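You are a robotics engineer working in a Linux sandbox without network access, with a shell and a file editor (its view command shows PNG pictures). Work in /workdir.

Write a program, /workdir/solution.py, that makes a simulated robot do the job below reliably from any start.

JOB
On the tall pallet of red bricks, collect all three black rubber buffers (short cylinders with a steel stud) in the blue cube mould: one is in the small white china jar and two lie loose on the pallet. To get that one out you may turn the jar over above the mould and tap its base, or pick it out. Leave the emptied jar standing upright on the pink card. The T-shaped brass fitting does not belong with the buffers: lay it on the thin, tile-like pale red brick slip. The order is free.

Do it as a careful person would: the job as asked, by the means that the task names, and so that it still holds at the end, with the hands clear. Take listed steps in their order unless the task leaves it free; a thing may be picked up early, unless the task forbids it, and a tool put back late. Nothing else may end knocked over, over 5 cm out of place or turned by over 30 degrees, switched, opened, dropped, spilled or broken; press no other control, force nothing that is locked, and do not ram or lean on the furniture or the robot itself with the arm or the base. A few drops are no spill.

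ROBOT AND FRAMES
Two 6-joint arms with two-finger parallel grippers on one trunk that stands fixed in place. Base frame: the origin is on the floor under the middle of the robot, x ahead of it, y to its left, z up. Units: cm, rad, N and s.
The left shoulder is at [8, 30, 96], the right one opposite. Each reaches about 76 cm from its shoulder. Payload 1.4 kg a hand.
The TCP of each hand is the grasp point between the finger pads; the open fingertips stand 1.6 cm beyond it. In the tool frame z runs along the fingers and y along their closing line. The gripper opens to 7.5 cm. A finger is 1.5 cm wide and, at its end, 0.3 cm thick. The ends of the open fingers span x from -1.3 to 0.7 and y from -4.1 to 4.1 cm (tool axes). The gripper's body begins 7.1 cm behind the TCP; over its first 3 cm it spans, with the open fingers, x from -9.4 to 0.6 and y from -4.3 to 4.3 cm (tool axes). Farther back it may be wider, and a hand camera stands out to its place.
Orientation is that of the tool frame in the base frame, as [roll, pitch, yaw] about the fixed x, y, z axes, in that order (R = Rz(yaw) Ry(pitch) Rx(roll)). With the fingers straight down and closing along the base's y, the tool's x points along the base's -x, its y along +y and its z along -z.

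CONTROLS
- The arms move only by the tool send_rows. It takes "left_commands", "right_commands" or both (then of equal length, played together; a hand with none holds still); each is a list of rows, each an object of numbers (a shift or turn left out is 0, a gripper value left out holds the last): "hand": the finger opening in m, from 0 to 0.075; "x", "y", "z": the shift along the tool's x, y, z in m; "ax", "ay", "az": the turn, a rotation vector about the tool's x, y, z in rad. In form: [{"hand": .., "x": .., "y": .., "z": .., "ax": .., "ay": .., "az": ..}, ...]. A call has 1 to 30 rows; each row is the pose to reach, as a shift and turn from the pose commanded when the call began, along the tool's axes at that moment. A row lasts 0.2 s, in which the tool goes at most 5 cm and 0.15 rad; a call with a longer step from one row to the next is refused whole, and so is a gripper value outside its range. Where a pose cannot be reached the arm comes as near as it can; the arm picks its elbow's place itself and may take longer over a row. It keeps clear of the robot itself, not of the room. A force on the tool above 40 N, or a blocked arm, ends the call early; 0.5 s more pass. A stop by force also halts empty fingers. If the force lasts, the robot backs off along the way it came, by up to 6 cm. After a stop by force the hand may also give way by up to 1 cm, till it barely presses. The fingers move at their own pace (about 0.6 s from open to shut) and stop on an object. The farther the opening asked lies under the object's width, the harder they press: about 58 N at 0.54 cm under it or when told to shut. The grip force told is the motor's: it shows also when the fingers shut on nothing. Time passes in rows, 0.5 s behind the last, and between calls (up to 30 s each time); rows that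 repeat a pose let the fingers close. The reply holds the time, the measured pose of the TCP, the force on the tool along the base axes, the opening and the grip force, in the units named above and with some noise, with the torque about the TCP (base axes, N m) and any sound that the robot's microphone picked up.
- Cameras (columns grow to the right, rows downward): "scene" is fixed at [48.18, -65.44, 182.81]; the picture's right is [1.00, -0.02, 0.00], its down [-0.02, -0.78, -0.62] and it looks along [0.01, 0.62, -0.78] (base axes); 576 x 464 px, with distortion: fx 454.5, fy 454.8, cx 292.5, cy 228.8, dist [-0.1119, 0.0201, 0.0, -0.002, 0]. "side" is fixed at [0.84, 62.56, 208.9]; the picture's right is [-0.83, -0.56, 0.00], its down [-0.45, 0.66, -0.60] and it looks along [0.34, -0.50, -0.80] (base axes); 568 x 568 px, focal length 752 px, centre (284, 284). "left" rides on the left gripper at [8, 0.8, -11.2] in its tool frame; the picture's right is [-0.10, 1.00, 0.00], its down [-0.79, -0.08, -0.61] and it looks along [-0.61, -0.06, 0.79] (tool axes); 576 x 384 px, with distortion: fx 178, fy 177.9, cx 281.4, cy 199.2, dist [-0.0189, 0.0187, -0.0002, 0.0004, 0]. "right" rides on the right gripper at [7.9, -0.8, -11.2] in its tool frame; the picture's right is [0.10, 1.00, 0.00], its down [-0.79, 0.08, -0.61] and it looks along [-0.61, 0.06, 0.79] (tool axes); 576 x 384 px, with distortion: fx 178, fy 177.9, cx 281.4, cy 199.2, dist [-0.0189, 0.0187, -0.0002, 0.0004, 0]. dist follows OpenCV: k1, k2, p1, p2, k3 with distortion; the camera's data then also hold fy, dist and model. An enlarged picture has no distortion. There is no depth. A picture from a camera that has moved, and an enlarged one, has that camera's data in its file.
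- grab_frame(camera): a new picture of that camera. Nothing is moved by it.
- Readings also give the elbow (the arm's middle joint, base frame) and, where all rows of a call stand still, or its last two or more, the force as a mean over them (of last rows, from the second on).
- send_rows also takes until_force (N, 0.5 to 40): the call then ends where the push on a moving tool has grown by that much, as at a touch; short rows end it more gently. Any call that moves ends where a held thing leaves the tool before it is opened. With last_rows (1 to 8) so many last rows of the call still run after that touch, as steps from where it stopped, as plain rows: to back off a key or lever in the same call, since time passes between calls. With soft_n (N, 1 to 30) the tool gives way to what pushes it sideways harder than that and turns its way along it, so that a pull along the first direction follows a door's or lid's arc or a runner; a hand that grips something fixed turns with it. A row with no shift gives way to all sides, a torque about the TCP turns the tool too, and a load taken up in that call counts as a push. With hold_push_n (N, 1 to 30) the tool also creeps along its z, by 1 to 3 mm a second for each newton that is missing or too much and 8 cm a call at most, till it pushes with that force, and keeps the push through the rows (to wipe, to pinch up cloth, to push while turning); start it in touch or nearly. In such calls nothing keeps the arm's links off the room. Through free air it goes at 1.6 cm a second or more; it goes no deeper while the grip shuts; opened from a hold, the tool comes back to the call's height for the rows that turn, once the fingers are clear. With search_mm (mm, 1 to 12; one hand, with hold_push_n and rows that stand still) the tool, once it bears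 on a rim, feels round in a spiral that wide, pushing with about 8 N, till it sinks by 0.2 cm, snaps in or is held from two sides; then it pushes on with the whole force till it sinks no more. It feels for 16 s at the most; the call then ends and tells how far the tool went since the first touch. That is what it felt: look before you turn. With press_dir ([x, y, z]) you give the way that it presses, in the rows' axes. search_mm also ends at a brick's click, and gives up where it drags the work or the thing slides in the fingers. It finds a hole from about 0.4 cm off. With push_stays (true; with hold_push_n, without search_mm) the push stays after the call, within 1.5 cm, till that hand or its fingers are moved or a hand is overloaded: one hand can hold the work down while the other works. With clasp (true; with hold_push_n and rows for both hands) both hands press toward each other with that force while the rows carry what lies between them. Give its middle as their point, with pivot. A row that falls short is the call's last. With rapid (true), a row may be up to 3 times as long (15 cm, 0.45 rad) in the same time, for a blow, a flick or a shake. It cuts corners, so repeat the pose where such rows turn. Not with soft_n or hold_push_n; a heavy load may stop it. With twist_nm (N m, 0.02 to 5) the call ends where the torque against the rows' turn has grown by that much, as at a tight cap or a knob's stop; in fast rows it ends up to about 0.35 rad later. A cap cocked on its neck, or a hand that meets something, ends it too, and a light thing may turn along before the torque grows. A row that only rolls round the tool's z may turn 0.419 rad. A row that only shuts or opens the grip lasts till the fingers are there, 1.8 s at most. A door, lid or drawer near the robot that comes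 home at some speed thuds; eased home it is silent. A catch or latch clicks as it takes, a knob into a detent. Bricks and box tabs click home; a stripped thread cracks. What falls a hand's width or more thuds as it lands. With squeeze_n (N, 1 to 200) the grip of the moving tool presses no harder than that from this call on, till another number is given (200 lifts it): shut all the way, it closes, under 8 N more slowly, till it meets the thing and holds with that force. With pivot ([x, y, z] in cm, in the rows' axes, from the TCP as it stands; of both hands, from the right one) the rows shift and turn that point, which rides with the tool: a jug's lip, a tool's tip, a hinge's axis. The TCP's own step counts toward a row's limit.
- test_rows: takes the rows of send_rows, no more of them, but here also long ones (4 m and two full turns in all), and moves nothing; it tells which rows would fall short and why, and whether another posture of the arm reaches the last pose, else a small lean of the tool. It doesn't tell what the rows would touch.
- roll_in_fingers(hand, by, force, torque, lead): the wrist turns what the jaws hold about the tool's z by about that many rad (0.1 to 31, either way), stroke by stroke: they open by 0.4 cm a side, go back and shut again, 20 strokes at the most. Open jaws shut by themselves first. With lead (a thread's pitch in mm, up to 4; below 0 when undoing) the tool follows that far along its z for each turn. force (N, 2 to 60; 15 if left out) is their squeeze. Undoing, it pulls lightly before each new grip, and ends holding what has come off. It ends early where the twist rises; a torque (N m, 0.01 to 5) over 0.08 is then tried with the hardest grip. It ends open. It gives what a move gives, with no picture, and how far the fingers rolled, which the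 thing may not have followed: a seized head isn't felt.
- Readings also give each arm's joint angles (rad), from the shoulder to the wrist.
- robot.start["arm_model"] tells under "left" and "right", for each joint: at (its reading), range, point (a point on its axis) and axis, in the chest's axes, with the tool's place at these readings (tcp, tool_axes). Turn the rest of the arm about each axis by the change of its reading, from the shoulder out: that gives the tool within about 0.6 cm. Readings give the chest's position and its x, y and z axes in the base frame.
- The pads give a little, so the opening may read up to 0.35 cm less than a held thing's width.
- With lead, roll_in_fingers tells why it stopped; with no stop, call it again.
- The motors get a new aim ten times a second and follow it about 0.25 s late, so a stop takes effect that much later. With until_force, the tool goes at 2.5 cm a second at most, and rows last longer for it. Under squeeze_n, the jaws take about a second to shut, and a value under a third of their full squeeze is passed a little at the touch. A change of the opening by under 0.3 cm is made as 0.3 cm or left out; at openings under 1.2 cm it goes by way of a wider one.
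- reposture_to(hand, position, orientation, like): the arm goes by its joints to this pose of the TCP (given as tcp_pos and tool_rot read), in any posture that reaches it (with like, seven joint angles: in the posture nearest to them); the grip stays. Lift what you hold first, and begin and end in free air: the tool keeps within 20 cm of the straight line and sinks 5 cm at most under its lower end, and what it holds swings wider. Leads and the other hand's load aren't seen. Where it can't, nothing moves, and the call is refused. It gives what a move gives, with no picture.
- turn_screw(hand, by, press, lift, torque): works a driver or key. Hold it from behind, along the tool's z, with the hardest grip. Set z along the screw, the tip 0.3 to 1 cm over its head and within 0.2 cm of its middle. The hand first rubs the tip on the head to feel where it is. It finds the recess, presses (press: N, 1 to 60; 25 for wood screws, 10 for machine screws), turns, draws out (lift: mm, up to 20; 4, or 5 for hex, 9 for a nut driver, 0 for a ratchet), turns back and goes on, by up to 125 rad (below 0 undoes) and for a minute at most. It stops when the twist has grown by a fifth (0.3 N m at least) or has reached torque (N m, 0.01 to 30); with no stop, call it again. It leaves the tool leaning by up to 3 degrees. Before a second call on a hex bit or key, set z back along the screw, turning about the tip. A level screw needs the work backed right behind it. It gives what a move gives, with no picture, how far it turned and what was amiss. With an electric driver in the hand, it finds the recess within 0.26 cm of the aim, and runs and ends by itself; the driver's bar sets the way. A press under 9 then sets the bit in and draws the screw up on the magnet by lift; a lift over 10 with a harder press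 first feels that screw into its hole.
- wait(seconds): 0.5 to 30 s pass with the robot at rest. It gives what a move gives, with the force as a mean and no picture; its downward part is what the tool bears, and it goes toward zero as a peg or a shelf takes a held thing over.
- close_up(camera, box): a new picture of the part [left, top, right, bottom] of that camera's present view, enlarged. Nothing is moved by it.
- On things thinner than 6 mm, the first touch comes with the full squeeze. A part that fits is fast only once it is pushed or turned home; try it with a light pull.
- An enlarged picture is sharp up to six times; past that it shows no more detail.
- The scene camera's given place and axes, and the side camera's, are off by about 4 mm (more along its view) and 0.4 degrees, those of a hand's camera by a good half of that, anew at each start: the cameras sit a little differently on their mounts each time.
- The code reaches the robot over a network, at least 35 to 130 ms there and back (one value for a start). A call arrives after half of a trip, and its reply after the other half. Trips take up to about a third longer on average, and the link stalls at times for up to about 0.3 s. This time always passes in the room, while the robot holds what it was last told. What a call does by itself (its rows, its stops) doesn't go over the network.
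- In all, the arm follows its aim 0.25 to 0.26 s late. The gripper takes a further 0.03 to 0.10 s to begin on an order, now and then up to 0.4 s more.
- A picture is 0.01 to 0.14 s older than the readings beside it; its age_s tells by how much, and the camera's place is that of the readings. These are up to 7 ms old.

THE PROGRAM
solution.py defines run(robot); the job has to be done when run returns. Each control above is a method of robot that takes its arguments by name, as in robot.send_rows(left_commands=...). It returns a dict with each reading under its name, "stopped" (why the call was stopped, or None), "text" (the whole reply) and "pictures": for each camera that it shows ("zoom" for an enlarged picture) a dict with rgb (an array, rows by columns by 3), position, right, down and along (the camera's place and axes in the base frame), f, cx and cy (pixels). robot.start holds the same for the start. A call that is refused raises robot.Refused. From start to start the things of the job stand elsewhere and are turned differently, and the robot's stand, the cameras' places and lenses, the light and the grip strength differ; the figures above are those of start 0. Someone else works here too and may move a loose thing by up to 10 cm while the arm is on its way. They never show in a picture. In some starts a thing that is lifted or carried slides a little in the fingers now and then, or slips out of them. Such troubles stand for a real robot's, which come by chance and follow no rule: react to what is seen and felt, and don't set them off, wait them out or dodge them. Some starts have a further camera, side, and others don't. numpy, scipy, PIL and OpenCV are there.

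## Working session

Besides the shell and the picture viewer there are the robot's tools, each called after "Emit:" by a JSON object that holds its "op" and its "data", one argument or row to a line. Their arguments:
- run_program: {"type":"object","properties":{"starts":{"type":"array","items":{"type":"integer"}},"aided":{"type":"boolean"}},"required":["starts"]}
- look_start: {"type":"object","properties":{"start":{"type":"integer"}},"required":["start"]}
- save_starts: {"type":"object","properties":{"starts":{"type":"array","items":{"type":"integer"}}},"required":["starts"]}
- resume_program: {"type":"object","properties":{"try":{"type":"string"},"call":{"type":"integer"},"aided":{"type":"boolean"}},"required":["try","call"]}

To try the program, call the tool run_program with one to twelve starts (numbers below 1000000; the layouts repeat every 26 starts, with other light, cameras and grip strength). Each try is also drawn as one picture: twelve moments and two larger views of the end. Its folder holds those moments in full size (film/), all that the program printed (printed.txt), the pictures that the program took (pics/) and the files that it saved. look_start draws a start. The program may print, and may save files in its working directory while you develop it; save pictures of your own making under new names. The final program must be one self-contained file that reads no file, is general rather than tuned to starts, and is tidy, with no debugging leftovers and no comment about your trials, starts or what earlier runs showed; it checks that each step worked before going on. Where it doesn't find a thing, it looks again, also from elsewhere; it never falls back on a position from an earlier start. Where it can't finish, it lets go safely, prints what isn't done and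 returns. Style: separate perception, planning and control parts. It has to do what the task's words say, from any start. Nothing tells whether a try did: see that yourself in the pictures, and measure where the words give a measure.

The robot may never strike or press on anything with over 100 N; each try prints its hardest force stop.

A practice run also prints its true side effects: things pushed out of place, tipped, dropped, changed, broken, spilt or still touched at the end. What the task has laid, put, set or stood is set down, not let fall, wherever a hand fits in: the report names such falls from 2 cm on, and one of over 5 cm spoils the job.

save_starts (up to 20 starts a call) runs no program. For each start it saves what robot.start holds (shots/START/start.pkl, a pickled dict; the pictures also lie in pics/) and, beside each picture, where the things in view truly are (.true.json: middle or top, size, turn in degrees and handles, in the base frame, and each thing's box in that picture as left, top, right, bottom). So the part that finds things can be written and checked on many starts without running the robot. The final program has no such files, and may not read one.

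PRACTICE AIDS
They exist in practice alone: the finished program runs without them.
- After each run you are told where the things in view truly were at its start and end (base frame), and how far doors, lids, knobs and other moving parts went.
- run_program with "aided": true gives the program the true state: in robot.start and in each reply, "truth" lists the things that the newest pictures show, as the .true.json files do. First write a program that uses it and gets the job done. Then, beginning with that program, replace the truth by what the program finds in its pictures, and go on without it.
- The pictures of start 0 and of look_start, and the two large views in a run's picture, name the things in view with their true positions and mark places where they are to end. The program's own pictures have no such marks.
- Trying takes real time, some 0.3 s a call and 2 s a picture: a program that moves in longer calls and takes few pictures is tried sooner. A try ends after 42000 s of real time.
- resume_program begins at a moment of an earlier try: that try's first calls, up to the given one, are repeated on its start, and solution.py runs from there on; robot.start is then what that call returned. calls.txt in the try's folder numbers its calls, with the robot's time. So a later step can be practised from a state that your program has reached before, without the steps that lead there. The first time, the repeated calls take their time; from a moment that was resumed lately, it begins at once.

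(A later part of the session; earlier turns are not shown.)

```bash
cd /workdir; mkdir -p dev; cat > dev/summ.py <<'E'
import json,pickle,sys,glob,os
import numpy as np
for s in sorted(int(x) for x in os.listdir('shots')):
    st=pickle.load(open(f'shots/{s}/start.pkl','rb'))
    th={}
    for c in st['pictures']:
        for t in json.load(open(f'shots/{s}/pics/000_{c}.true.json'))['things']:
            th[(t['name'],tuple(t['centre']))]=t
    print('==',s,list(st['pictures']),'scene',st['pictures']['scene']['position'],st['pictures']['scene']['f'],st['pictures']['scene']['rgb'].shape,'chest',st['chest position'],'L',st['left_tcp_pos'])
    for k,t in sorted(th.items()):
        if t['name']=='facing brick': continue
        print('    ',t['name'],t['centre'],t['size'],t['yaw'],t['tilt'],t['foot_top_z'])
E
python3 dev/summ.py | head -250
```

```text
== 0 ['scene', 'right', 'left', 'side'] scene [ 48.18 -65.44 182.81] 454.5 (464, 576, 3) chest [0.01, 0.0, 95.99] L [30.66, 29.8, 88.48]
     brass tee [49.7, 12.6, 95.5] [4.7, 3.4, 2.1] 179.0 0 [94.5, 96.6]
     brick slip [72.1, -7.0, 106.6] [20.0, 11.2, 1.8] 150.0 0 [105.7, 107.5]
     empty cube mould [50.7, -2.2, 99.9] [11.6, 11.6, 10.8] -88.0 0 [94.5, 105.3]
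     index card [51.3, -29.7, 94.6] [12.7, 7.6, 0.2] 78.0 0 [94.5, 94.7]
     rubber buffer [50.0, 21.1, 96.9] [3.9, 3.9, 4.8] -165.0 0 [94.5, 99.3]
     rubber buffer [51.8, -15.0, 97.7] [3.9, 3.9, 4.8] 89.0 0 [95.3, 100.1]
     rubber buffer [58.2, 23.4, 96.9] [3.9, 3.9, 4.8] -40.0 0 [94.5, 99.3]
     sugar bowl [51.8, -15.0, 97.7] [8.9, 8.9, 6.5] 89.0 0 [94.5, 101.0]
== 1 ['scene', 'right', 'left', 'side'] scene [ 13.43  46.14 180.96] 393.7 (464, 576, 3) chest [0.01, 0.0, 96.0] L [30.67, 29.92, 88.48]
     brass tee [49.9, 11.4, 95.5] [4.7, 3.4, 2.1] 166.0 0 [94.5, 96.6]
     brick slip [72.7, -9.7, 106.6] [20.0, 11.2, 1.8] 148.0 0 [105.7, 107.5]
     empty cube mould [51.9, -0.6, 99.9] [11.6, 11.6, 10.8] -18.0 0 [94.5, 105.3]
     index card [49.9, -32.0, 94.6] [12.7, 7.6, 0.2] 130.0 0 [94.5, 94.7]
     rubber buffer [52.1, -16.8, 97.7] [3.9, 3.9, 4.8] 86.0 0 [95.3, 100.1]
     rubber buffer [59.1, 22.4, 96.9] [3.9, 3.9, 4.8] -83.0 0 [94.5, 99.3]
     rubber buffer [73.0, 19.3, 96.9] [3.9, 3.9, 4.8] -92.0 0 [94.5, 99.3]
     sugar bowl [52.1, -16.8, 97.7] [8.9, 8.9, 6.5] 86.0 0 [94.5, 101.0]
== 2 ['scene', 'right', 'left', 'side'] scene [ -2.61  87.07 183.69] 546.8 (464, 576, 3) chest [0.0, 0.01, 96.02] L [30.45, 29.98, 88.4]
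     brass tee [49.9, 13.9, 95.5] [4.7, 3.4, 2.1] 91.0 0 [94.5, 96.6]
     brick slip [70.9, -5.2, 106.6] [20.0, 11.2, 1.8] 153.0 0 [105.7, 107.5]
     empty cube mould [50.3, 0.9, 99.9] [11.6, 11.6, 10.8] 91.0 0 [94.5, 105.3]
     index card [51.3, -27.0, 94.6] [12.7, 7.6, 0.2] 91.0 0 [94.5, 94.7]
     rubber buffer [49.4, 22.9, 96.9] [3.9, 3.9, 4.8] 91.0 0 [94.5, 99.3]
     rubber buffer [51.1, -14.0, 97.7] [3.9, 3.9, 4.8] 91.0 0 [95.3, 100.1]
     rubber buffer [57.6, 20.6, 96.9] [3.9, 3.9, 4.8] 91.0 0 [94.5, 99.3]
     sugar bowl [51.1, -14.0, 97.7] [8.9, 8.9, 6.5] 91.0 0 [94.5, 101.0]
== 3 ['scene', 'right', 'left', 'side'] scene [  2.3   53.05 215.58] 546.5 (464, 576, 3) chest [0.0, -0.01, 95.98] L [30.42, 29.99, 88.61]
     brass tee [50.8, 12.0, 95.5] [4.7, 3.4, 2.1] 89.0 0 [94.5, 96.6]
     brick slip [71.2, -7.8, 106.6] [20.0, 11.2, 1.8] 151.0 0 [105.7, 107.5]
     empty cube mould [50.8, -1.0, 99.9] [11.6, 11.6, 10.8] 89.0 0 [94.5, 105.3]
     index card [50.8, -29.0, 94.6] [12.7, 7.6, 0.2] 89.0 0 [94.5, 94.7]
     rubber buffer [50.6, 21.0, 96.9] [3.9, 3.9, 4.8] 89.0 0 [94.5, 99.3]
     rubber buffer [51.0, -16.0, 97.7] [3.9, 3.9, 4.8] 89.0 0 [95.3, 100.1]
     rubber buffer [58.7, 18.4, 96.9] [3.9, 3.9, 4.8] 89.0 0 [94.5, 99.3]
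     sugar bowl [51.0, -16.0, 97.7] [8.9, 8.9, 6.5] 89.0 0 [94.5, 101.0]
== 4 ['scene', 'right', 'left', 'side'] scene [ 19.27  60.9  173.91] 420.7 (464, 576, 3) chest [-0.0, 0.01, 96.01] L [30.7, 30.03, 88.44]
     brass tee [50.9, 18.9, 95.5] [4.7, 3.4, 2.1] 99.0 0 [94.5, 96.6]
     brick slip [72.8, -0.5, 106.6] [20.0, 11.2, 1.8] 146.0 0 [105.7, 107.5]
     empty cube mould [51.1, 5.3, 99.9] [11.6, 11.6, 10.8] -99.0 0 [94.5, 105.3]
     index card [49.4, -23.7, 94.6] [12.7, 7.6, 0.2] -101.0 0 [94.5, 94.7]
     rubber buffer [52.0, -6.8, 97.7] [3.9, 3.9, 4.8] 84.0 0 [95.3, 100.1]
     rubber buffer [54.2, 32.7, 96.9] [3.9, 3.9, 4.8] -156.0 0 [94.5, 99.3]
     rubber buffer [62.2, 32.6, 96.9] [3.9, 3.9, 4.8] 162.0 0 [94.5, 99.3]
     sugar bowl [52.0, -6.8, 97.7] [8.9, 8.9, 6.5] 84.0 0 [94.5, 101.0]
== 5 ['scene', 'right', 'left', 'side'] scene [ 95.51  66.06 160.7 ] 562.7 (464, 576, 3) chest [0.0, -0.01, 96.0] L [30.66, 29.87, 88.5]
     brass tee [49.9, 20.1, 95.5] [4.7, 3.4, 2.1] -113.0 0 [94.5, 96.6]
     brick slip [70.9, 4.4, 106.6] [20.0, 11.2, 1.8] 155.0 0 [105.7, 107.5]
     empty cube mould [50.1, 9.6, 99.9] [11.6, 11.6, 10.8] 94.0 0 [94.5, 105.3]
     index card [51.3, -23.2, 94.6] [12.7, 7.6, 0.2] -37.0 0 [94.5, 94.7]
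     rubber buffer [44.8, 26.2, 96.9] [3.9, 3.9, 4.8] 179.0 0 [94.5, 99.3]
     rubber buffer [51.5, -5.4, 97.7] [3.9, 3.9, 4.8] 94.0 0 [95.3, 100.1]
     rubber buffer [53.8, 26.7, 96.9] [3.9, 3.9, 4.8] 177.0 0 [94.5, 99.3]
     sugar bowl [51.5, -5.4, 97.7] [8.9, 8.9, 6.5] 94.0 0 [94.5, 101.0]
== 6 ['scene', 'right', 'left', 'side'] scene [ 65.47  60.07 182.39] 484.7 (464, 576, 3) chest [0.0, -0.01, 96.0] L [30.58, 30.26, 88.54]
     brass tee [54.9, 18.2, 95.5] [4.7, 3.4, 2.1] -124.0 0 [94.5, 96.6]
     brick slip [73.7, 0.1, 106.6] [20.0, 11.2, 1.8] 155.0 0 [105.7, 107.5]
     empty cube mould [52.8, 5.3, 99.9] [11.6, 11.6, 10.8] 93.0 0 [94.5, 105.3]
     index card [54.4, -28.2, 94.6] [12.7, 7.6, 0.2] 61.0 0 [94.5, 94.7]
     rubber buffer [50.0, 25.8, 96.9] [3.9, 3.9, 4.8] -66.0 0 [94.5, 99.3]
     rubber buffer [54.2, -9.6, 97.7] [3.9, 3.9, 4.8] 93.0 0 [95.3, 100.1]
     rubber buffer [58.6, 31.1, 96.9] [3.9, 3.9, 4.8] 104.0 0 [94.5, 99.3]
     sugar bowl [54.2, -9.6, 97.7] [8.9, 8.9, 6.5] 93.0 0 [94.5, 101.0]
== 7 ['scene', 'right', 'left', 'side'] scene [ 41.62  65.19 176.02] 518.6 (464, 576, 3) chest [0.01, 0.0, 95.98] L [30.84, 30.29, 88.42]
     brass tee [52.3, 18.5, 95.5] [4.7, 3.4, 2.1] 90.0 0 [94.5, 96.6]
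     brick slip [72.8, -1.1, 106.6] [20.0, 11.2, 1.8] 151.0 0 [105.7, 107.5]
     empty cube mould [52.4, 5.5, 99.9] [11.6, 11.6, 10.8] 90.0 0 [94.5, 105.3]
     index card [52.7, -22.5, 94.6] [12.7, 7.6, 0.2] 90.0 0 [94.5, 94.7]
     rubber buffer [52.0, 27.5, 96.9] [3.9, 3.9, 4.8] 90.0 0 [94.5, 99.3]
     rubber buffer [52.8, -9.5, 97.7] [3.9, 3.9, 4.8] 90.0 0 [95.3, 100.1]
     rubber buffer [60.1, 25.0, 96.9] [3.9, 3.9, 4.8] 90.0 0 [94.5, 99.3]
     sugar bowl [52.8, -9.5, 97.7] [8.9, 8.9, 6.5] 90.0 0 [94.5, 101.0]
== 8 ['scene', 'right', 'left', 'side'] scene [ 55.23  73.39 159.78] 515.4 (464, 576, 3) chest [-0.01, 0.02, 95.98] L [29.93, 24.4, 88.47]
     brass tee [45.5, 17.7, 95.5] [4.7, 3.4, 2.1] 101.0 0 [94.5, 96.6]
     brick slip [68.6, -1.5, 106.6] [20.0, 11.2, 1.8] 156.0 0 [105.7, 107.5]
     empty cube mould [46.9, 5.7, 99.9] [11.6, 11.6, 10.8] 9.0 0 [94.5, 105.3]
     index card [48.7, -25.0, 94.6] [12.7, 7.6, 0.2] -66.0 0 [94.5, 94.7]
     rubber buffer [44.7, 26.7, 96.9] [3.9, 3.9, 4.8] 91.0 0 [94.5, 99.3]
     rubber buffer [49.3, -11.4, 97.7] [3.9, 3.9, 4.8] 94.0 0 [95.3, 100.1]
     rubber buffer [52.2, 25.9, 96.9] [3.9, 3.9, 4.8] -72.0 0 [94.5, 99.3]
     sugar bowl [49.3, -11.4, 97.7] [8.9, 8.9, 6.5] 94.0 0 [94.5, 101.0]
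== 9 ['scene', 'right', 'left', 'side'] scene [ 70.15  47.59 188.92] 522.8 (464, 576, 3) chest [0.01, -0.01, 96.01] L [30.52, 30.26, 88.5]
     brass tee [53.4, 13.2, 95.5] [4.7, 3.4, 2.1] -147.0 0 [94.5, 96.6]
     brick slip [71.7, -4.2, 106.6] [20.0, 11.2, 1.8] 155.0 0 [105.7, 107.5]
     empty cube mould [50.9, 1.3, 99.9] [11.6, 11.6, 10.8] 93.0 0 [94.5, 105.3]
     index card [50.4, -31.0, 94.6] [12.7, 7.6, 0.2] 88.0 0 [94.5, 94.7]
     rubber buffer [50.3, 25.4, 96.9] [3.9, 3.9, 4.8] 5.0 0 [94.5, 99.3]
     rubber buffer [52.2, -13.7, 97.7] [3.9, 3.9, 4.8] 93.0 0 [95.3, 100.1]
     rubber buffer [68.3, 19.1, 96.9] [3.9, 3.9, 4.8] 29.0 0 [94.5, 99.3]
     sugar bowl [52.2, -13.7, 97.7] [8.9, 8.9, 6.5] 93.0 0 [94.5, 101.0]
== 10 ['scene', 'right', 'left', 'side'] scene [ 37.    74.12 161.9 ] 492.2 (464, 576, 3) chest [-0.01, -0.03, 96.01] L [30.67, 30.05, 88.5]
     brass tee [50.1, 21.9, 95.5] [4.7, 3.4, 2.1] -124.0 0 [94.5, 96.6]
     brick slip [71.1, 1.3, 106.6] [20.0, 11.2, 1.8] 151.0 0 [105.7, 107.5]
     empty cube mould [49.7, 10.1, 99.9] [11.6, 11.6, 10.8] -106.0 0 [94.5, 105.3]
     index card [49.9, -26.0, 94.6] [12.7, 7.6, 0.2] 127.0 0 [94.5, 94.7]
     rubber buffer [50.9, -6.9, 97.7] [3.9, 3.9, 4.8] 89.0 0 [95.3, 100.1]
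     rubber buffer [50.9, 29.2, 96.9] [3.9, 3.9, 4.8] -25.0 0 [94.5, 99.3]
     rubber buffer [57.6, 30.5, 96.9] [3.9, 3.9, 4.8] 153.0 0 [94.5, 99.3]
     sugar bowl [50.9, -6.9, 97.7] [8.9, 8.9, 6.5] 89.0 0 [94.5, 101.0]
== 11 ['scene', 'right', 'left', 'side'] scene [ 49.25  62.49 172.14] 497.2 (464, 576, 3) chest [0.01, 0.01, 96.0] L [29.9, 24.54, 88.44]
     brass tee [44.6, 15.5, 95.5] [4.7, 3.4, 2.1] 113.0 0 [94.5, 96.6]
     brick slip [69.5, -2.6, 106.6] [20.0, 11.2, 1.8] 157.0 0 [105.7, 107.5]
     empty cube mould [47.6, -0.1, 99.9] [11.6, 11.6, 10.8] 9.0 0 [94.5, 105.3]
     index card [51.1, -28.7, 94.6] [12.7, 7.6, 0.2] -70.0 0 [94.5, 94.7]
     rubber buffer [45.3, 25.7, 96.9] [3.9, 3.9, 4.8] 173.0 0 [94.5, 99.3]
     rubber buffer [50.3, -12.9, 97.7] [3.9, 3.9, 4.8] 95.0 0 [95.3, 100.1]
     rubber buffer [53.4, 25.1, 96.9] [3.9, 3.9, 4.8] -130.0 0 [94.5, 99.3]
     sugar bowl [50.3, -12.9, 97.7] [8.9, 8.9, 6.5] 95.0 0 [94.5, 101.0]
== 12 ['scene', 'right', 'left', 'side'] scene [ 17.79  38.7  187.18] 526.1 (464, 576, 3) chest [-0.02, 0.0, 96.01] L [30.54, 29.77, 88.42]
     brass tee [54.2, 18.1, 95.5] [4.7, 3.4, 2.1] 84.0 0 [94.5, 96.6]
     brick slip [72.7, -3.5, 106.6] [20.0, 11.2, 1.8] 146.0 0 [105.7, 107.5]
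     empty cube mould [52.9, 5.1, 99.9] [11.6, 11.6, 10.8] 84.0 0 [94.5, 105.3]
     index card [50.5, -22.8, 94.6] [12.7, 7.6, 0.2] 84.0 0 [94.5, 94.7]
     rubber buffer [51.9, -9.8, 97.7] [3.9, 3.9, 4.8] 84.0 0 [95.3, 100.1]
     rubber buffer [54.7, 27.1, 96.9] [3.9, 3.9, 4.8] 84.0 0 [94.5, 99.3]
     rubber buffer [62.6, 23.7, 96.9] [3.9, 3.9, 4.8] 84.0 0 [94.5, 99.3]
     sugar bowl [51.9, -9.8, 97.7] [8.9, 8.9, 6.5] 84.0 0 [94.5, 101.0]
== 13 ['scene', 'right', 'left', 'side'] scene [ 10.72  46.3  178.07] 405.1 (464, 576, 3) chest [-0.0, -0.01, 96.02] L [30.52, 30.04, 88.44]
     brass tee [52.1, 18.0, 95.5] [4.7, 3.4, 2.1] 90.0 0 [94.5, 96.6]
     brick slip [72.6, -1.7, 106.6] [20.0, 11.2, 1.8] 151.0 0 [105.7, 107.5]
     empty cube mould [52.1, 5.0, 99.9] [11.6, 11.6, 10.8] 90.0 0 [94.5, 105.3]
     index card [52.4, -23.0, 94.6] [12.7, 7.6, 0.2] 90.0 0 [94.5, 94.7]
     rubber buffer [51.8, 27.0, 96.9] [3.9, 3.9, 4.8] 90.0 0 [94.5, 99.3]
     rubber buffer [52.5, -10.0, 97.7] [3.9, 3.9, 4.8] 90.0 0 [95.3, 100.1]
     rubber buffer [59.9, 24.4, 96.9] [3.9, 3.9, 4.8] 90.0 0 [94.5, 99.3]
     sugar bowl [52.5, -10.0, 97.7] [8.9, 8.9, 6.5] 90.0 0 [94.5, 101.0]
== 14 ['scene', 'right', 'left', 'side'] scene [ 67.67  75.3  166.28] 562.7 (464, 576, 3) chest [-0.01, 0.02, 95.99] L [37.81, 40.93, 88.59]
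     brass tee [44.7, 11.1, 95.5] [4.7, 3.4, 2.1] 96.0 0 [94.5, 96.6]
     brick slip [67.1, -6.3, 106.6] [20.0, 11.2, 1.8] 157.0 0 [105.7, 107.5]
     empty cube mould [46.1, -1.9, 99.9] [11.6, 11.6, 10.8] 96.0 0 [94.5, 105.3]
     index card [49.3, -29.7, 94.6] [12.7, 7.6, 0.2] 96.0 0 [94.5, 94.7]
     rubber buffer [43.4, 20.0, 96.9] [3.9, 3.9, 4.8] 96.0 0 [94.5, 99.3]
     rubber buffer [48.1, -16.7, 97.7] [3.9, 3.9, 4.8] 96.0 0 [95.3, 100.1]
     rubber buffer [51.8, 18.3, 96.9] [3.9, 3.9, 4.8] 96.0 0 [94.5, 99.3]
     sugar bowl [48.1, -16.7, 97.7] [8.9, 8.9, 6.5] 96.0 0 [94.5, 101.0]
== 15 ['scene', 'right', 'left', 'side'] scene [  8.7   61.16 162.24] 395.2 (464, 576, 3) chest [0.0, 0.01, 96.01] L [30.55, 30.06, 88.49]
     brass tee [52.4, 14.8, 95.5] [4.7, 3.4, 2.1] 85.0 0 [94.5, 96.6]
     brick slip [71.1, -6.6, 106.6] [20.0, 11.2, 1.8] 146.0 0 [105.7, 107.5]
     empty cube mould [51.3, 1.8, 99.9] [11.6, 11.6, 10.8] 85.0 0 [94.5, 105.3]
     index card [49.2, -26.1, 94.6] [12.7, 7.6, 0.2] 85.0 0 [94.5, 94.7]
     rubber buffer [50.4, -13.1, 97.7] [3.9, 3.9, 4.8] 85.0 0 [95.3, 100.1]
     rubber buffer [52.9, 23.8, 96.9] [3.9, 3.9, 4.8] 85.0 0 [94.5, 99.3]
     rubber buffer [60.8, 20.5, 96.9] [3.9, 3.9, 4.8] 85.0 0 [94.5, 99.3]
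     sugar bowl [50.4, -13.1, 97.7] [8.9, 8.9, 6.5] 85.0 0 [94.5, 101.0]
== 16 ['scene', 'right', 'left', 'side'] scene [ 30.    76.41 208.1 ] 562.7 (464, 576, 3) chest [-0.0, -0.01, 96.0] L [30.86, 30.01, 103.25]
     brass tee [54.7, -0.8, 95.5] [4.7, 3.4, 2.1] -93.0 0 [94.5, 96.6]
     brick slip [66.6, -25.3, 106.6] [20.0, 11.2, 1.8] 145.0 0 [105.7, 107.5]
     empty cube mould [46.9, -13.1, 99.9] [11.6, 11.6, 10.8] 165.0 0 [94.5, 105.3]
     index card [43.0, -52.1, 94.6] [12.7, 7.6, 0.2] 78.0 0 [94.5, 94.7]
     rubber buffer [45.7, -31.4, 97.7] [3.9, 3.9, 4.8] 83.0 0 [95.3, 100.1]
     rubber buffer [46.2, -1.5, 96.9] [3.9, 3.9, 4.8] -161.0 0 [94.5, 99.3]
     rubber buffer [66.5, 6.2, 96.9] [3.9, 3.9, 4.8] 5.0 0 [94.5, 99.3]
     sugar bowl [45.7, -31.4, 97.7] [8.9, 8.9, 6.5] 83.0 0 [94.5, 101.0]
== 17 ['scene', 'right', 'left', 'side'] scene [ 17.21  36.87 185.89] 521.0 (464, 576, 3) chest [0.0, -0.0, 96.0] L [39.62, 29.78, 88.53]
     brass tee [47.8, 4.4, 95.5] [4.7, 3.4, 2.1] 178.0 0 [94.5, 96.6]
     brick slip [67.6, -9.3, 106.6] [20.0, 11.2, 1.8] 158.0 0 [105.7, 107.5]
     empty cube mould [46.5, -5.0, 99.9] [11.6, 11.6, 10.8] 96.0 0 [94.5, 105.3]
     index card [47.9, -40.1, 94.6] [12.7, 7.6, 0.2] 94.0 0 [94.5, 94.7]
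     rubber buffer [41.8, 14.6, 96.9] [3.9, 3.9, 4.8] 21.0 0 [94.5, 99.3]
     rubber buffer [48.6, -19.9, 97.7] [3.9, 3.9, 4.8] 96.0 0 [95.3, 100.1]
     rubber buffer [60.7, 19.4, 96.9] [3.9, 3.9, 4.8] -13.0 0 [94.5, 99.3]
     sugar bowl [48.6, -19.9, 97.7] [8.9, 8.9, 6.5] 96.0 0 [94.5, 101.0]
== 18 ['scene', 'right', 'left', 'side'] scene [ 74.47 -75.7  161.56] 476.5 (464, 576, 3) chest [0.0, -0.0, 96.0] L [39.95, 29.95, 88.55]
     brass tee [41.7, 9.5, 95.5] [4.7, 3.4, 2.1] -80.0 0 [94.5, 96.6]
     brick slip [65.8, -9.0, 106.6] [20.0, 11.2, 1.8] 158.0 0 [105.7, 107.5]
     empty cube mould [44.9, 0.2, 99.9] [11.6, 11.6, 10.8] 6.0 0 [94.5, 105.3]
     index card [50.5, -35.1, 94.6] [12.7, 7.6, 0.2] -85.0 0 [94.5, 94.7]
     rubber buffer [38.9, 18.5, 96.9] [3.9, 3.9, 4.8] -115.0 0 [94.5, 99.3]
     rubber buffer [46.8, -19.5, 97.7] [3.9, 3.9, 4.8] 96.0 0 [95.3, 100.1]
     rubber buffer [59.9, 20.8, 96.9] [3.9, 3.9, 4.8] 84.0 0 [94.5, 99.3]
     sugar bowl [46.8, -19.5, 97.7] [8.9, 8.9, 6.5] 96.0 0 [94.5, 101.0]
== 19 ['scene', 'right', 'left', 'side'] scene [ 46.09 -51.41 188.13] 470.9 (464, 576, 3) chest [-0.01, -0.01, 95.98] L [30.17, 30.06, 89.2]
     brass tee [50.6, 16.1, 95.5] [4.7, 3.4, 2.1] 94.0 0 [94.5, 96.6]
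     brick slip [72.6, -1.8, 106.6] [20.0, 11.2, 1.8] 156.0 0 [105.7, 107.5]
     empty cube mould [51.7, 3.1, 99.9] [11.6, 11.6, 10.8] 94.0 0 [94.5, 105.3]
     index card [54.3, -24.7, 94.6] [12.7, 7.6, 0.2] 94.0 0 [94.5, 94.7]
     rubber buffer [49.6, 25.0, 96.9] [3.9, 3.9, 4.8] 94.0 0 [94.5, 99.3]
     rubber buffer [53.3, -11.8, 97.7] [3.9, 3.9, 4.8] 94.0 0 [95.3, 100.1]
     rubber buffer [57.9, 23.2, 96.9] [3.9, 3.9, 4.8] 94.0 0 [94.5, 99.3]
     sugar bowl [53.3, -11.8, 97.7] [8.9, 8.9, 6.5] 94.0 0 [94.5, 101.0]
== 20 ['scene', 'right', 'left', 'side'] scene [108.1   -3.1  180.84] 488.4 (464, 576, 3) chest [0.02, -0.01, 95.99] L [30.64, 30.03, 103.33]
     brass tee [42.9, 14.8, 95.5] [4.7, 3.4, 2.1] 41.0 0 [94.5, 96.6]
     brick slip [62.2, -1.2, 106.6] [20.0, 11.2, 1.8] 153.0 0 [105.7, 107.5]
     empty cube mould [41.6, 4.9, 99.9] [11.6, 11.6, 10.8] 91.0 0 [94.5, 105.3]
     index card [41.2, -26.4, 94.6] [12.7, 7.6, 0.2] 80.0 0 [94.5, 94.7]
     rubber buffer [38.3, 25.2, 96.9] [3.9, 3.9, 4.8] -131.0 0 [94.5, 99.3]
     rubber buffer [42.4, -10.1, 97.7] [3.9, 3.9, 4.8] 91.0 0 [95.3, 100.1]
     rubber buffer [47.1, 22.8, 96.9] [3.9, 3.9, 4.8] 180.0 0 [94.5, 99.3]
     sugar bowl [42.4, -10.1, 97.7] [8.9, 8.9, 6.5] 91.0 0 [94.5, 101.0]
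== 21 ['scene', 'right', 'left', 'side'] scene [102.12  29.67 179.59] 463.2 (464, 576, 3) chest [0.01, 0.03, 95.99] L [30.71, 30.02, 88.54]
     brass tee [43.3, 23.8, 95.5] [4.7, 3.4, 2.1] 172.0 0 [94.5, 96.6]
     brick slip [67.3, 1.5, 106.6] [20.0, 11.2, 1.8] 151.0 0 [105.7, 107.5]
     empty cube mould [46.3, 12.9, 99.9] [11.6, 11.6, 10.8] -1.0 0 [94.5, 105.3]
     index card [46.3, -31.8, 94.6] [12.7, 7.6, 0.2] -7.0 0 [94.5, 94.7]
     rubber buffer [47.3, -6.9, 97.7] [3.9, 3.9, 4.8] 90.0 0 [95.3, 100.1]
     rubber buffer [50.5, 29.8, 96.9] [3.9, 3.9, 4.8] 24.0 0 [94.5, 99.3]
     rubber buffer [66.2, 31.0, 96.9] [3.9, 3.9, 4.8] -170.0 0 [94.5, 99.3]
     sugar bowl [47.3, -6.9, 97.7] [8.9, 8.9, 6.5] 90.0 0 [94.5, 101.0]
== 22 ['scene', 'right', 'left', 'side'] scene [  1.86  65.44 157.13] 421.6 (464, 576, 3) chest [-0.01, 0.0, 96.0] L [30.82, 30.01, 88.54]
     brass tee [56.4, 22.0, 95.5] [4.7, 3.4, 2.1] 129.0 0 [94.5, 96.6]
     brick slip [72.0, 2.4, 106.6] [20.0, 11.2, 1.8] 148.0 0 [105.7, 107.5]
     empty cube mould [52.1, 10.5, 99.9] [11.6, 11.6, 10.8] 86.0 0 [94.5, 105.3]
     index card [48.5, -18.4, 94.6] [12.7, 7.6, 0.2] -88.0 0 [94.5, 94.7]
     rubber buffer [49.9, 35.7, 96.9] [3.9, 3.9, 4.8] -167.0 0 [94.5, 99.3]
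     rubber buffer [51.5, -4.5, 97.7] [3.9, 3.9, 4.8] 86.0 0 [95.3, 100.1]
     rubber buffer [59.1, 34.5, 96.9] [3.9, 3.9, 4.8] -91.0 0 [94.5, 99.3]
     sugar bowl [51.5, -4.5, 97.7] [8.9, 8.9, 6.5] 86.0 0 [94.5, 101.0]
== 23 ['scene', 'right', 'left', 'side'] scene [103.63  46.07 175.89] 499.2 (464, 576, 3) chest [0.0, -0.0, 96.02] L [30.41, 29.91, 88.57]
     brass tee [48.4, 16.4, 95.5] [4.7, 3.4, 2.1] -163.0 0 [94.5, 96.6]
     brick slip [72.3, -6.4, 106.6] [20.0, 11.2, 1.8] 151.0 0 [105.7, 107.5]
     empty cube mould [51.9, 0.5, 99.9] [11.6, 11.6, 10.8] 89.0 0 [94.5, 105.3]
     index card [50.7, -30.3, 94.6] [12.7, 7.6, 0.2] 131.0 0 [94.5, 94.7]
     rubber buffer [52.1, -14.5, 97.7] [3.9, 3.9, 4.8] 89.0 0 [95.3, 100.1]
     rubber buffer [55.3, 25.0, 96.9] [3.9, 3.9, 4.8] -111.0 0 [94.5, 99.3]
     rubber buffer [69.3, 24.6, 96.9] [3.9, 3.9, 4.8] 138.0 0 [94.5, 99.3]
     sugar bowl [52.1, -14.5, 97.7] [8.9, 8.9, 6.5] 89.0 0 [94.5, 101.0]
== 24 ['scene', 'right', 'left', 'side'] scene [ 35.5  -53.23 180.  ] 537.3 (464, 576, 3) chest [0.01, -0.01, 96.01] L [30.58, 30.15, 88.42]
     brass tee [47.7, 11.3, 95.5] [4.7, 3.4, 2.1] 130.0 0 [94.5, 96.6]
     brick slip [76.1, 9.8, 106.6] [20.0, 11.2, 1.8] -168.0 0 [105.7, 107.5]
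     empty cube mould [56.2, 1.5, 99.9] [11.6, 11.6, 10.8] 130.0 0 [94.5, 105.3]
     index card [74.7, -19.5, 94.6] [12.7, 7.6, 0.2] 130.0 0 [94.5, 94.7]
     rubber buffer [41.6, 18.0, 96.9] [3.9, 3.9, 4.8] 130.0 0 [94.5, 99.3]
     rubber buffer [49.4, 21.3, 96.9] [3.9, 3.9, 4.8] 130.0 0 [94.5, 99.3]
     rubber buffer [66.3, -9.6, 97.7] [3.9, 3.9, 4.8] 130.0 0 [95.3, 100.1]
     sugar bowl [66.3, -9.6, 97.7] [8.9, 8.9, 6.5] 130.0 0 [94.5, 101.0]
== 25 ['scene', 'right', 'left', 'side'] scene [ 13.77  69.35 166.63] 437.2 (464, 576, 3) chest [0.0, -0.01, 96.01] L [30.62, 29.99, 88.53]
     brass tee [52.3, 26.9, 95.5] [4.7, 3.4, 2.1] -117.0 0 [94.5, 96.6]
     brick slip [71.6, 5.8, 106.6] [20.0, 11.2, 1.8] 148.0 0 [105.7, 107.5]
     empty cube mould [51.4, 12.3, 99.9] [11.6, 11.6, 10.8] 91.0 0 [94.5, 105.3]
     index card [50.6, -23.7, 94.6] [12.7, 7.6, 0.2] -83.0 0 [94.5, 94.7]
     rubber buffer [51.2, -1.4, 97.7] [3.9, 3.9, 4.8] 87.0 0 [95.3, 100.1]
     rubber buffer [54.0, 37.8, 96.9] [3.9, 3.9, 4.8] 170.0 0 [94.5, 99.3]
     rubber buffer [69.6, 36.0, 96.9] [3.9, 3.9, 4.8] 179.0 0 [94.5, 99.3]
     sugar bowl [51.2, -1.4, 97.7] [8.9, 8.9, 6.5] 87.0 0 [94.5, 101.0]
== 26 ['scene', 'right', 'left', 'side'] scene [ 12.87 -69.45 164.53] 439.3 (464, 576, 3) chest [0.0, 0.0, 95.98] L [30.59, 29.87, 88.47]
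     brass tee [49.7, 12.6, 95.5] [4.7, 3.4, 2.1] 179.0 0 [94.5, 96.6]
     brick slip [72.1, -7.0, 106.6] [20.0, 11.2, 1.8] 150.0 0 [105.7, 107.5]
     empty cube mould [50.7, -2.2, 99.9] [11.6, 11.6, 10.8] -88.0 0 [94.5, 105.3]
     index card [51.3, -29.7, 94.6] [12.7, 7.6, 0.2] 78.0 0 [94.5, 94.7]
     rubber buffer [50.0, 21.1, 96.9] [3.9, 3.9, 4.8] -165.0 0 [94.5, 99.3]
     rubber buffer [51.8, -15.0, 97.7] [3.9, 3.9, 4.8] 89.0 0 [95.3, 100.1]
     rubber buffer [58.2, 23.4, 96.9] [3.9, 3.9, 4.8] -40.0 0 [94.5, 99.3]
     sugar bowl [51.8, -15.0, 97.7] [8.9, 8.9, 6.5] 89.0 0 [94.5, 101.0]
== 27 ['scene', 'right', 'left', 'side'] scene [ 41.41  56.31 184.33] 528.2 (464, 576, 3) chest [0.02, 0.01, 96.01] L [30.62, 30.24, 88.51]
     brass tee [49.9, 11.4, 95.5] [4.7, 3.4, 2.1] 166.0 0 [94.5, 96.6]
     brick slip [72.7, -9.7, 106.6] [20.0, 11.2, 1.8] 148.0 0 [105.7, 107.5]
     empty cube mould [51.9, -0.6, 99.9] [11.6, 11.6, 10.8] -18.0 0 [94.5, 105.3]
     index card [49.9, -32.0, 94.6] [12.7, 7.6, 0.2] 130.0 0 [94.5, 94.7]
     rubber buffer [52.1, -16.8, 97.7] [3.9, 3.9, 4.8] 86.0 0 [95.3, 100.1]
     rubber buffer [59.1, 22.4, 96.9] [3.9, 3.9, 4.8] -83.0 0 [94.5, 99.3]
```

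```bash
cd /workdir; cat > dev/mont.py <<'E'
import sys,pickle,cv2,numpy as np
def mont(ims,cols,path,labels=None):
    h=max(i.shape[0] for i in ims); w=max(i.shape[1] for i in ims)
    rows=(len(ims)+cols-1)//cols
    M=np.zeros((rows*h,cols*w,3),np.uint8)
    for k,i in enumerate(ims):
        i=np.ascontiguousarray(i).copy()
        if labels: 
            cv2.putText(i,str(labels[k]),(5,20),0,0.7,(0,0,0),4); cv2.putText(i,str(labels[k]),(5,20),0,0.7,(255,255,0),2)
        M[k//cols*h:k//cols*h+i.shape[0],k%cols*w:k%cols*w+i.shape[1]]=i
    cv2.imwrite(path,M[...,::-1])
if __name__=='__main__':
    cam=sys.argv[1]; ss=[int(x) for x in sys.argv[3:]]
    mont([pickle.load(open(f'shots/{s}/start.pkl','rb'))['pictures'][cam]['rgb'] for s in ss],3,sys.argv[2],ss)
E
mkdir -p v; python3 dev/mont.py scene v/a.png 0 1 2 3 4 5 6 7 8; python3 dev/mont.py scene v/b.png 9 10 11 12 13 14 15 16 17;  python3 dev/mont.py scene v/c.png 18 19 20 21 22 23 24 25 26
python3 - <<'E'
import pickle
for s in range(40):
    st=pickle.load(open(f'shots/{s}/start.pkl','rb'))
    p=st['pictures']
    print(s,st['left_tcp_pos'],st['left_tool_rot'],st['right_tcp_pos'],st['right_tool_rot'],p['side']['position'],p['side']['f'],p['left']['f'],p['left']['rgb'].shape)
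E
```

```text
0 [30.66, 29.8, 88.48] [-3.137, 0.005, 3.131] [30.61, -30.01, 88.46] [3.133, 0.002, 3.14] [  0.84  62.56 208.9 ] 752.2 178.0 (384, 576, 3)
1 [30.67, 29.92, 88.48] [-3.138, 0.006, 3.138] [30.6, -29.97, 88.44] [3.137, 0.005, -3.14] [111.88 -36.18 183.41] 658.6 178.0 (384, 576, 3)
2 [30.45, 29.98, 88.4] [3.136, -0.004, 3.131] [30.71, -30.22, 88.41] [-3.135, 0.009, -3.141] [ 97.37  60.73 164.23] 637.7 178.0 (384, 576, 3)
3 [30.42, 29.99, 88.61] [3.135, -0.007, 3.135] [30.65, -30.07, 88.44] [3.136, 0.005, 3.14] [ 56.28  52.43 187.54] 703.1 178.0 (384, 576, 3)
4 [30.7, 30.03, 88.44] [3.133, 0.007, 3.131] [30.52, -30.19, 88.37] [-3.136, 0.0, 3.141] [ 96.52  57.52 173.91] 625.7 178.0 (384, 576, 3)
5 [30.66, 29.87, 88.5] [-3.134, 0.005, 3.135] [30.51, -30.01, 88.41] [3.135, -0.002, 3.141] [ 78.5  140.14 199.71] 780.3 178.0 (384, 576, 3)
6 [30.58, 30.26, 88.54] [3.135, 0.002, -3.14] [30.64, -30.08, 88.43] [3.138, 0.004, 3.14] [  5.66  67.31 208.45] 780.3 178.0 (384, 576, 3)
7 [30.84, 30.29, 88.42] [3.133, 0.012, -3.14] [30.91, -30.29, 88.53] [-3.135, 0.016, 3.14] [  1.15 -85.37 189.24] 780.3 178.0 (384, 576, 3)
8 [29.93, 24.4, 88.47] [-3.133, 0.004, 3.142] [30.26, -29.98, 88.42] [3.134, -0.012, -3.142] [105.25 111.13 218.29] 780.3 178.0 (384, 576, 3)
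9 [30.52, 30.26, 88.5] [3.135, 0.002, -3.141] [30.27, -29.93, 88.44] [3.136, -0.011, -3.138] [  5.72 -58.69 217.52] 780.3 178.0 (384, 576, 3)
10 [30.67, 30.05, 88.5] [3.133, 0.005, 3.131] [30.51, -29.78, 88.4] [3.133, -0.002, -3.135] [110.17  89.1  180.71] 780.3 178.0 (384, 576, 3)
11 [29.9, 24.54, 88.44] [3.138, 0.002, 3.14] [30.7, -30.17, 88.41] [-3.136, 0.009, -3.138] [  7.12 -52.19 172.14] 552.9 178.0 (384, 576, 3)
12 [30.54, 29.77, 88.42] [-3.135, 0.002, 3.13] [30.62, -30.2, 88.39] [-3.136, 0.005, 3.138] [ 77.91  46.51 188.88] 693.7 178.0 (384, 576, 3)
13 [30.52, 30.04, 88.44] [3.138, -0.002, 3.138] [30.53, -29.87, 88.43] [3.135, 0.002, -3.138] [ 91.17  81.78 202.84] 780.3 178.0 (384, 576, 3)
14 [37.81, 40.93, 88.59] [3.133, 0.002, 3.133] [30.64, -30.04, 88.46] [3.135, 0.004, 3.142] [ 82.77 134.66 209.57] 780.3 178.0 (384, 576, 3)
15 [30.55, 30.06, 88.49] [-3.136, 0.0, -3.142] [30.57, -30.03, 88.46] [3.135, 0.003, 3.141] [ 93.45  60.18 168.99] 671.1 178.0 (384, 576, 3)
16 [30.86, 30.01, 103.25] [3.14, 0.014, 3.135] [23.72, -46.27, 103.46] [-3.134, 0.003, 3.138] [101.38  63.9  208.1 ] 780.3 178.0 (384, 576, 3)
17 [39.62, 29.78, 88.53] [-3.135, -0.002, 3.133] [30.87, -30.03, 88.45] [3.135, 0.014, -3.142] [ 61.68  67.55 213.73] 780.3 178.0 (384, 576, 3)
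18 [39.95, 29.95, 88.55] [3.133, 0.012, 3.131] [30.72, -29.8, 88.46] [3.134, 0.009, -3.133] [102.69  44.12 163.97] 611.9 178.0 (384, 576, 3)
19 [30.17, 30.06, 89.2] [3.135, -0.015, 3.134] [30.7, -29.95, 88.49] [3.136, 0.009, -3.14] [ 64.7   52.32 188.14] 675.6 178.0 (384, 576, 3)
20 [30.64, 30.03, 103.33] [3.136, 0.007, 3.135] [23.95, -46.25, 103.44] [-3.136, 0.014, 3.138] [ 69.5   65.31 164.32] 660.0 178.0 (384, 576, 3)
21 [30.71, 30.02, 88.54] [-3.133, 0.007, -3.142] [29.86, -24.62, 88.38] [-3.136, 0.0, -3.14] [ 14.01 -50.12 179.59] 524.0 178.0 (384, 576, 3)
22 [30.82, 30.01, 88.54] [3.135, 0.014, 3.131] [30.62, -29.77, 88.44] [3.134, 0.004, -3.133] [  43.33 -136.21  206.1 ] 780.3 178.0 (384, 576, 3)
23 [30.41, 29.91, 88.57] [-3.136, -0.007, 3.137] [30.64, -29.92, 88.45] [3.134, 0.005, -3.14] [-13.92  62.68 199.21] 738.4 178.0 (384, 576, 3)
24 [30.58, 30.15, 88.42] [3.135, 0.002, 3.138] [39.47, -29.92, 88.42] [3.135, -0.01, -3.136] [ 50.71  59.89 181.5 ] 550.5 178.0 (384, 576, 3)
25 [30.62, 29.99, 88.53] [3.135, 0.003, 3.131] [30.75, -29.72, 88.46] [3.134, 0.011, -3.131] [-46.6   75.87 227.36] 780.3 178.0 (384, 576, 3)
26 [30.59, 29.87, 88.47] [-3.142, 0.004, 3.131] [30.57, -29.97, 88.44] [3.135, 0.002, 3.141] [ 84.47  43.34 188.06] 612.2 178.0 (384, 576, 3)
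27 [30.62, 30.24, 88.51] [3.133, 0.004, -3.141] [30.6, -29.98, 88.47] [3.136, 0.005, -3.14] [107.18  31.18 184.33] 689.3 178.0 (384, 576, 3)
28 [30.57, 30.02, 88.49] [-3.138, 0.002, 3.139] [30.68, -30.02, 88.46] [3.135, 0.007, -3.142] [ 98.22  31.59 186.09] 681.3 178.0 (384, 576, 3)
29 [30.45, 30.22, 88.66] [3.135, -0.004, -3.14] [30.61, -29.98, 88.43] [3.136, 0.004, -3.138] [ 14.73  40.69 185.  ] 684.1 178.0 (384, 576, 3)
30 [30.7, 29.81, 88.45] [-3.133, 0.007, 3.135] [30.52, -30.21, 88.38] [-3.136, 0.0, -3.141] [ 55.45  80.62 212.95] 780.3 178.0 (384, 576, 3)
31 [30.68, 29.98, 88.58] [3.135, 0.007, 3.129] [30.53, -29.74, 88.44] [3.135, 0.0, -3.131] [ 44.47  91.96 199.33] 780.3 178.0 (384, 576, 3)
32 [30.58, 30.13, 88.52] [3.136, 0.0, 3.139] [30.62, -30.22, 88.46] [-3.136, 0.005, 3.14] [ 29.99  74.19 160.26] 677.5 178.0 (384, 576, 3)
33 [30.82, 30.02, 88.44] [3.133, 0.012, 3.133] [30.92, -30.3, 88.51] [-3.135, 0.015, 3.14] [ -9.69  98.61 230.16] 780.3 178.0 (384, 576, 3)
34 [29.93, 24.63, 88.47] [3.136, 0.003, -3.141] [30.36, -29.97, 88.41] [3.135, -0.007, -3.141] [ 92.55 124.72 207.99] 780.3 178.0 (384, 576, 3)
35 [30.51, 30.27, 88.44] [3.135, -0.002, -3.142] [30.3, -30.11, 88.4] [-3.135, -0.012, -3.136] [ 99.79  51.61 171.91] 730.8 178.0 (384, 576, 3)
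36 [30.64, 30.25, 88.47] [3.133, 0.005, -3.141] [30.35, -30.19, 88.38] [-3.136, -0.009, 3.141] [ 45.73  93.45 196.58] 780.3 178.0 (384, 576, 3)
37 [29.92, 24.65, 88.43] [3.135, 0.004, 3.141] [30.63, -30.02, 88.29] [3.135, 0.003, 3.141] [ 78.08  78.26 202.09] 780.3 178.0 (384, 576, 3)
38 [30.54, 30.24, 88.42] [3.135, 0.002, 3.141] [30.62, -30.22, 88.39] [-3.137, 0.005, 3.138] [ 72.18  77.4  212.16] 780.3 178.0 (384, 576, 3)
39 [30.53, 29.77, 88.42] [-3.135, 0.0, 3.133] [30.52, -30.04, 88.42] [3.135, 0.0, 3.14] [-16.82 112.81 211.43] 780.3 178.0 (384, 576, 3)
```

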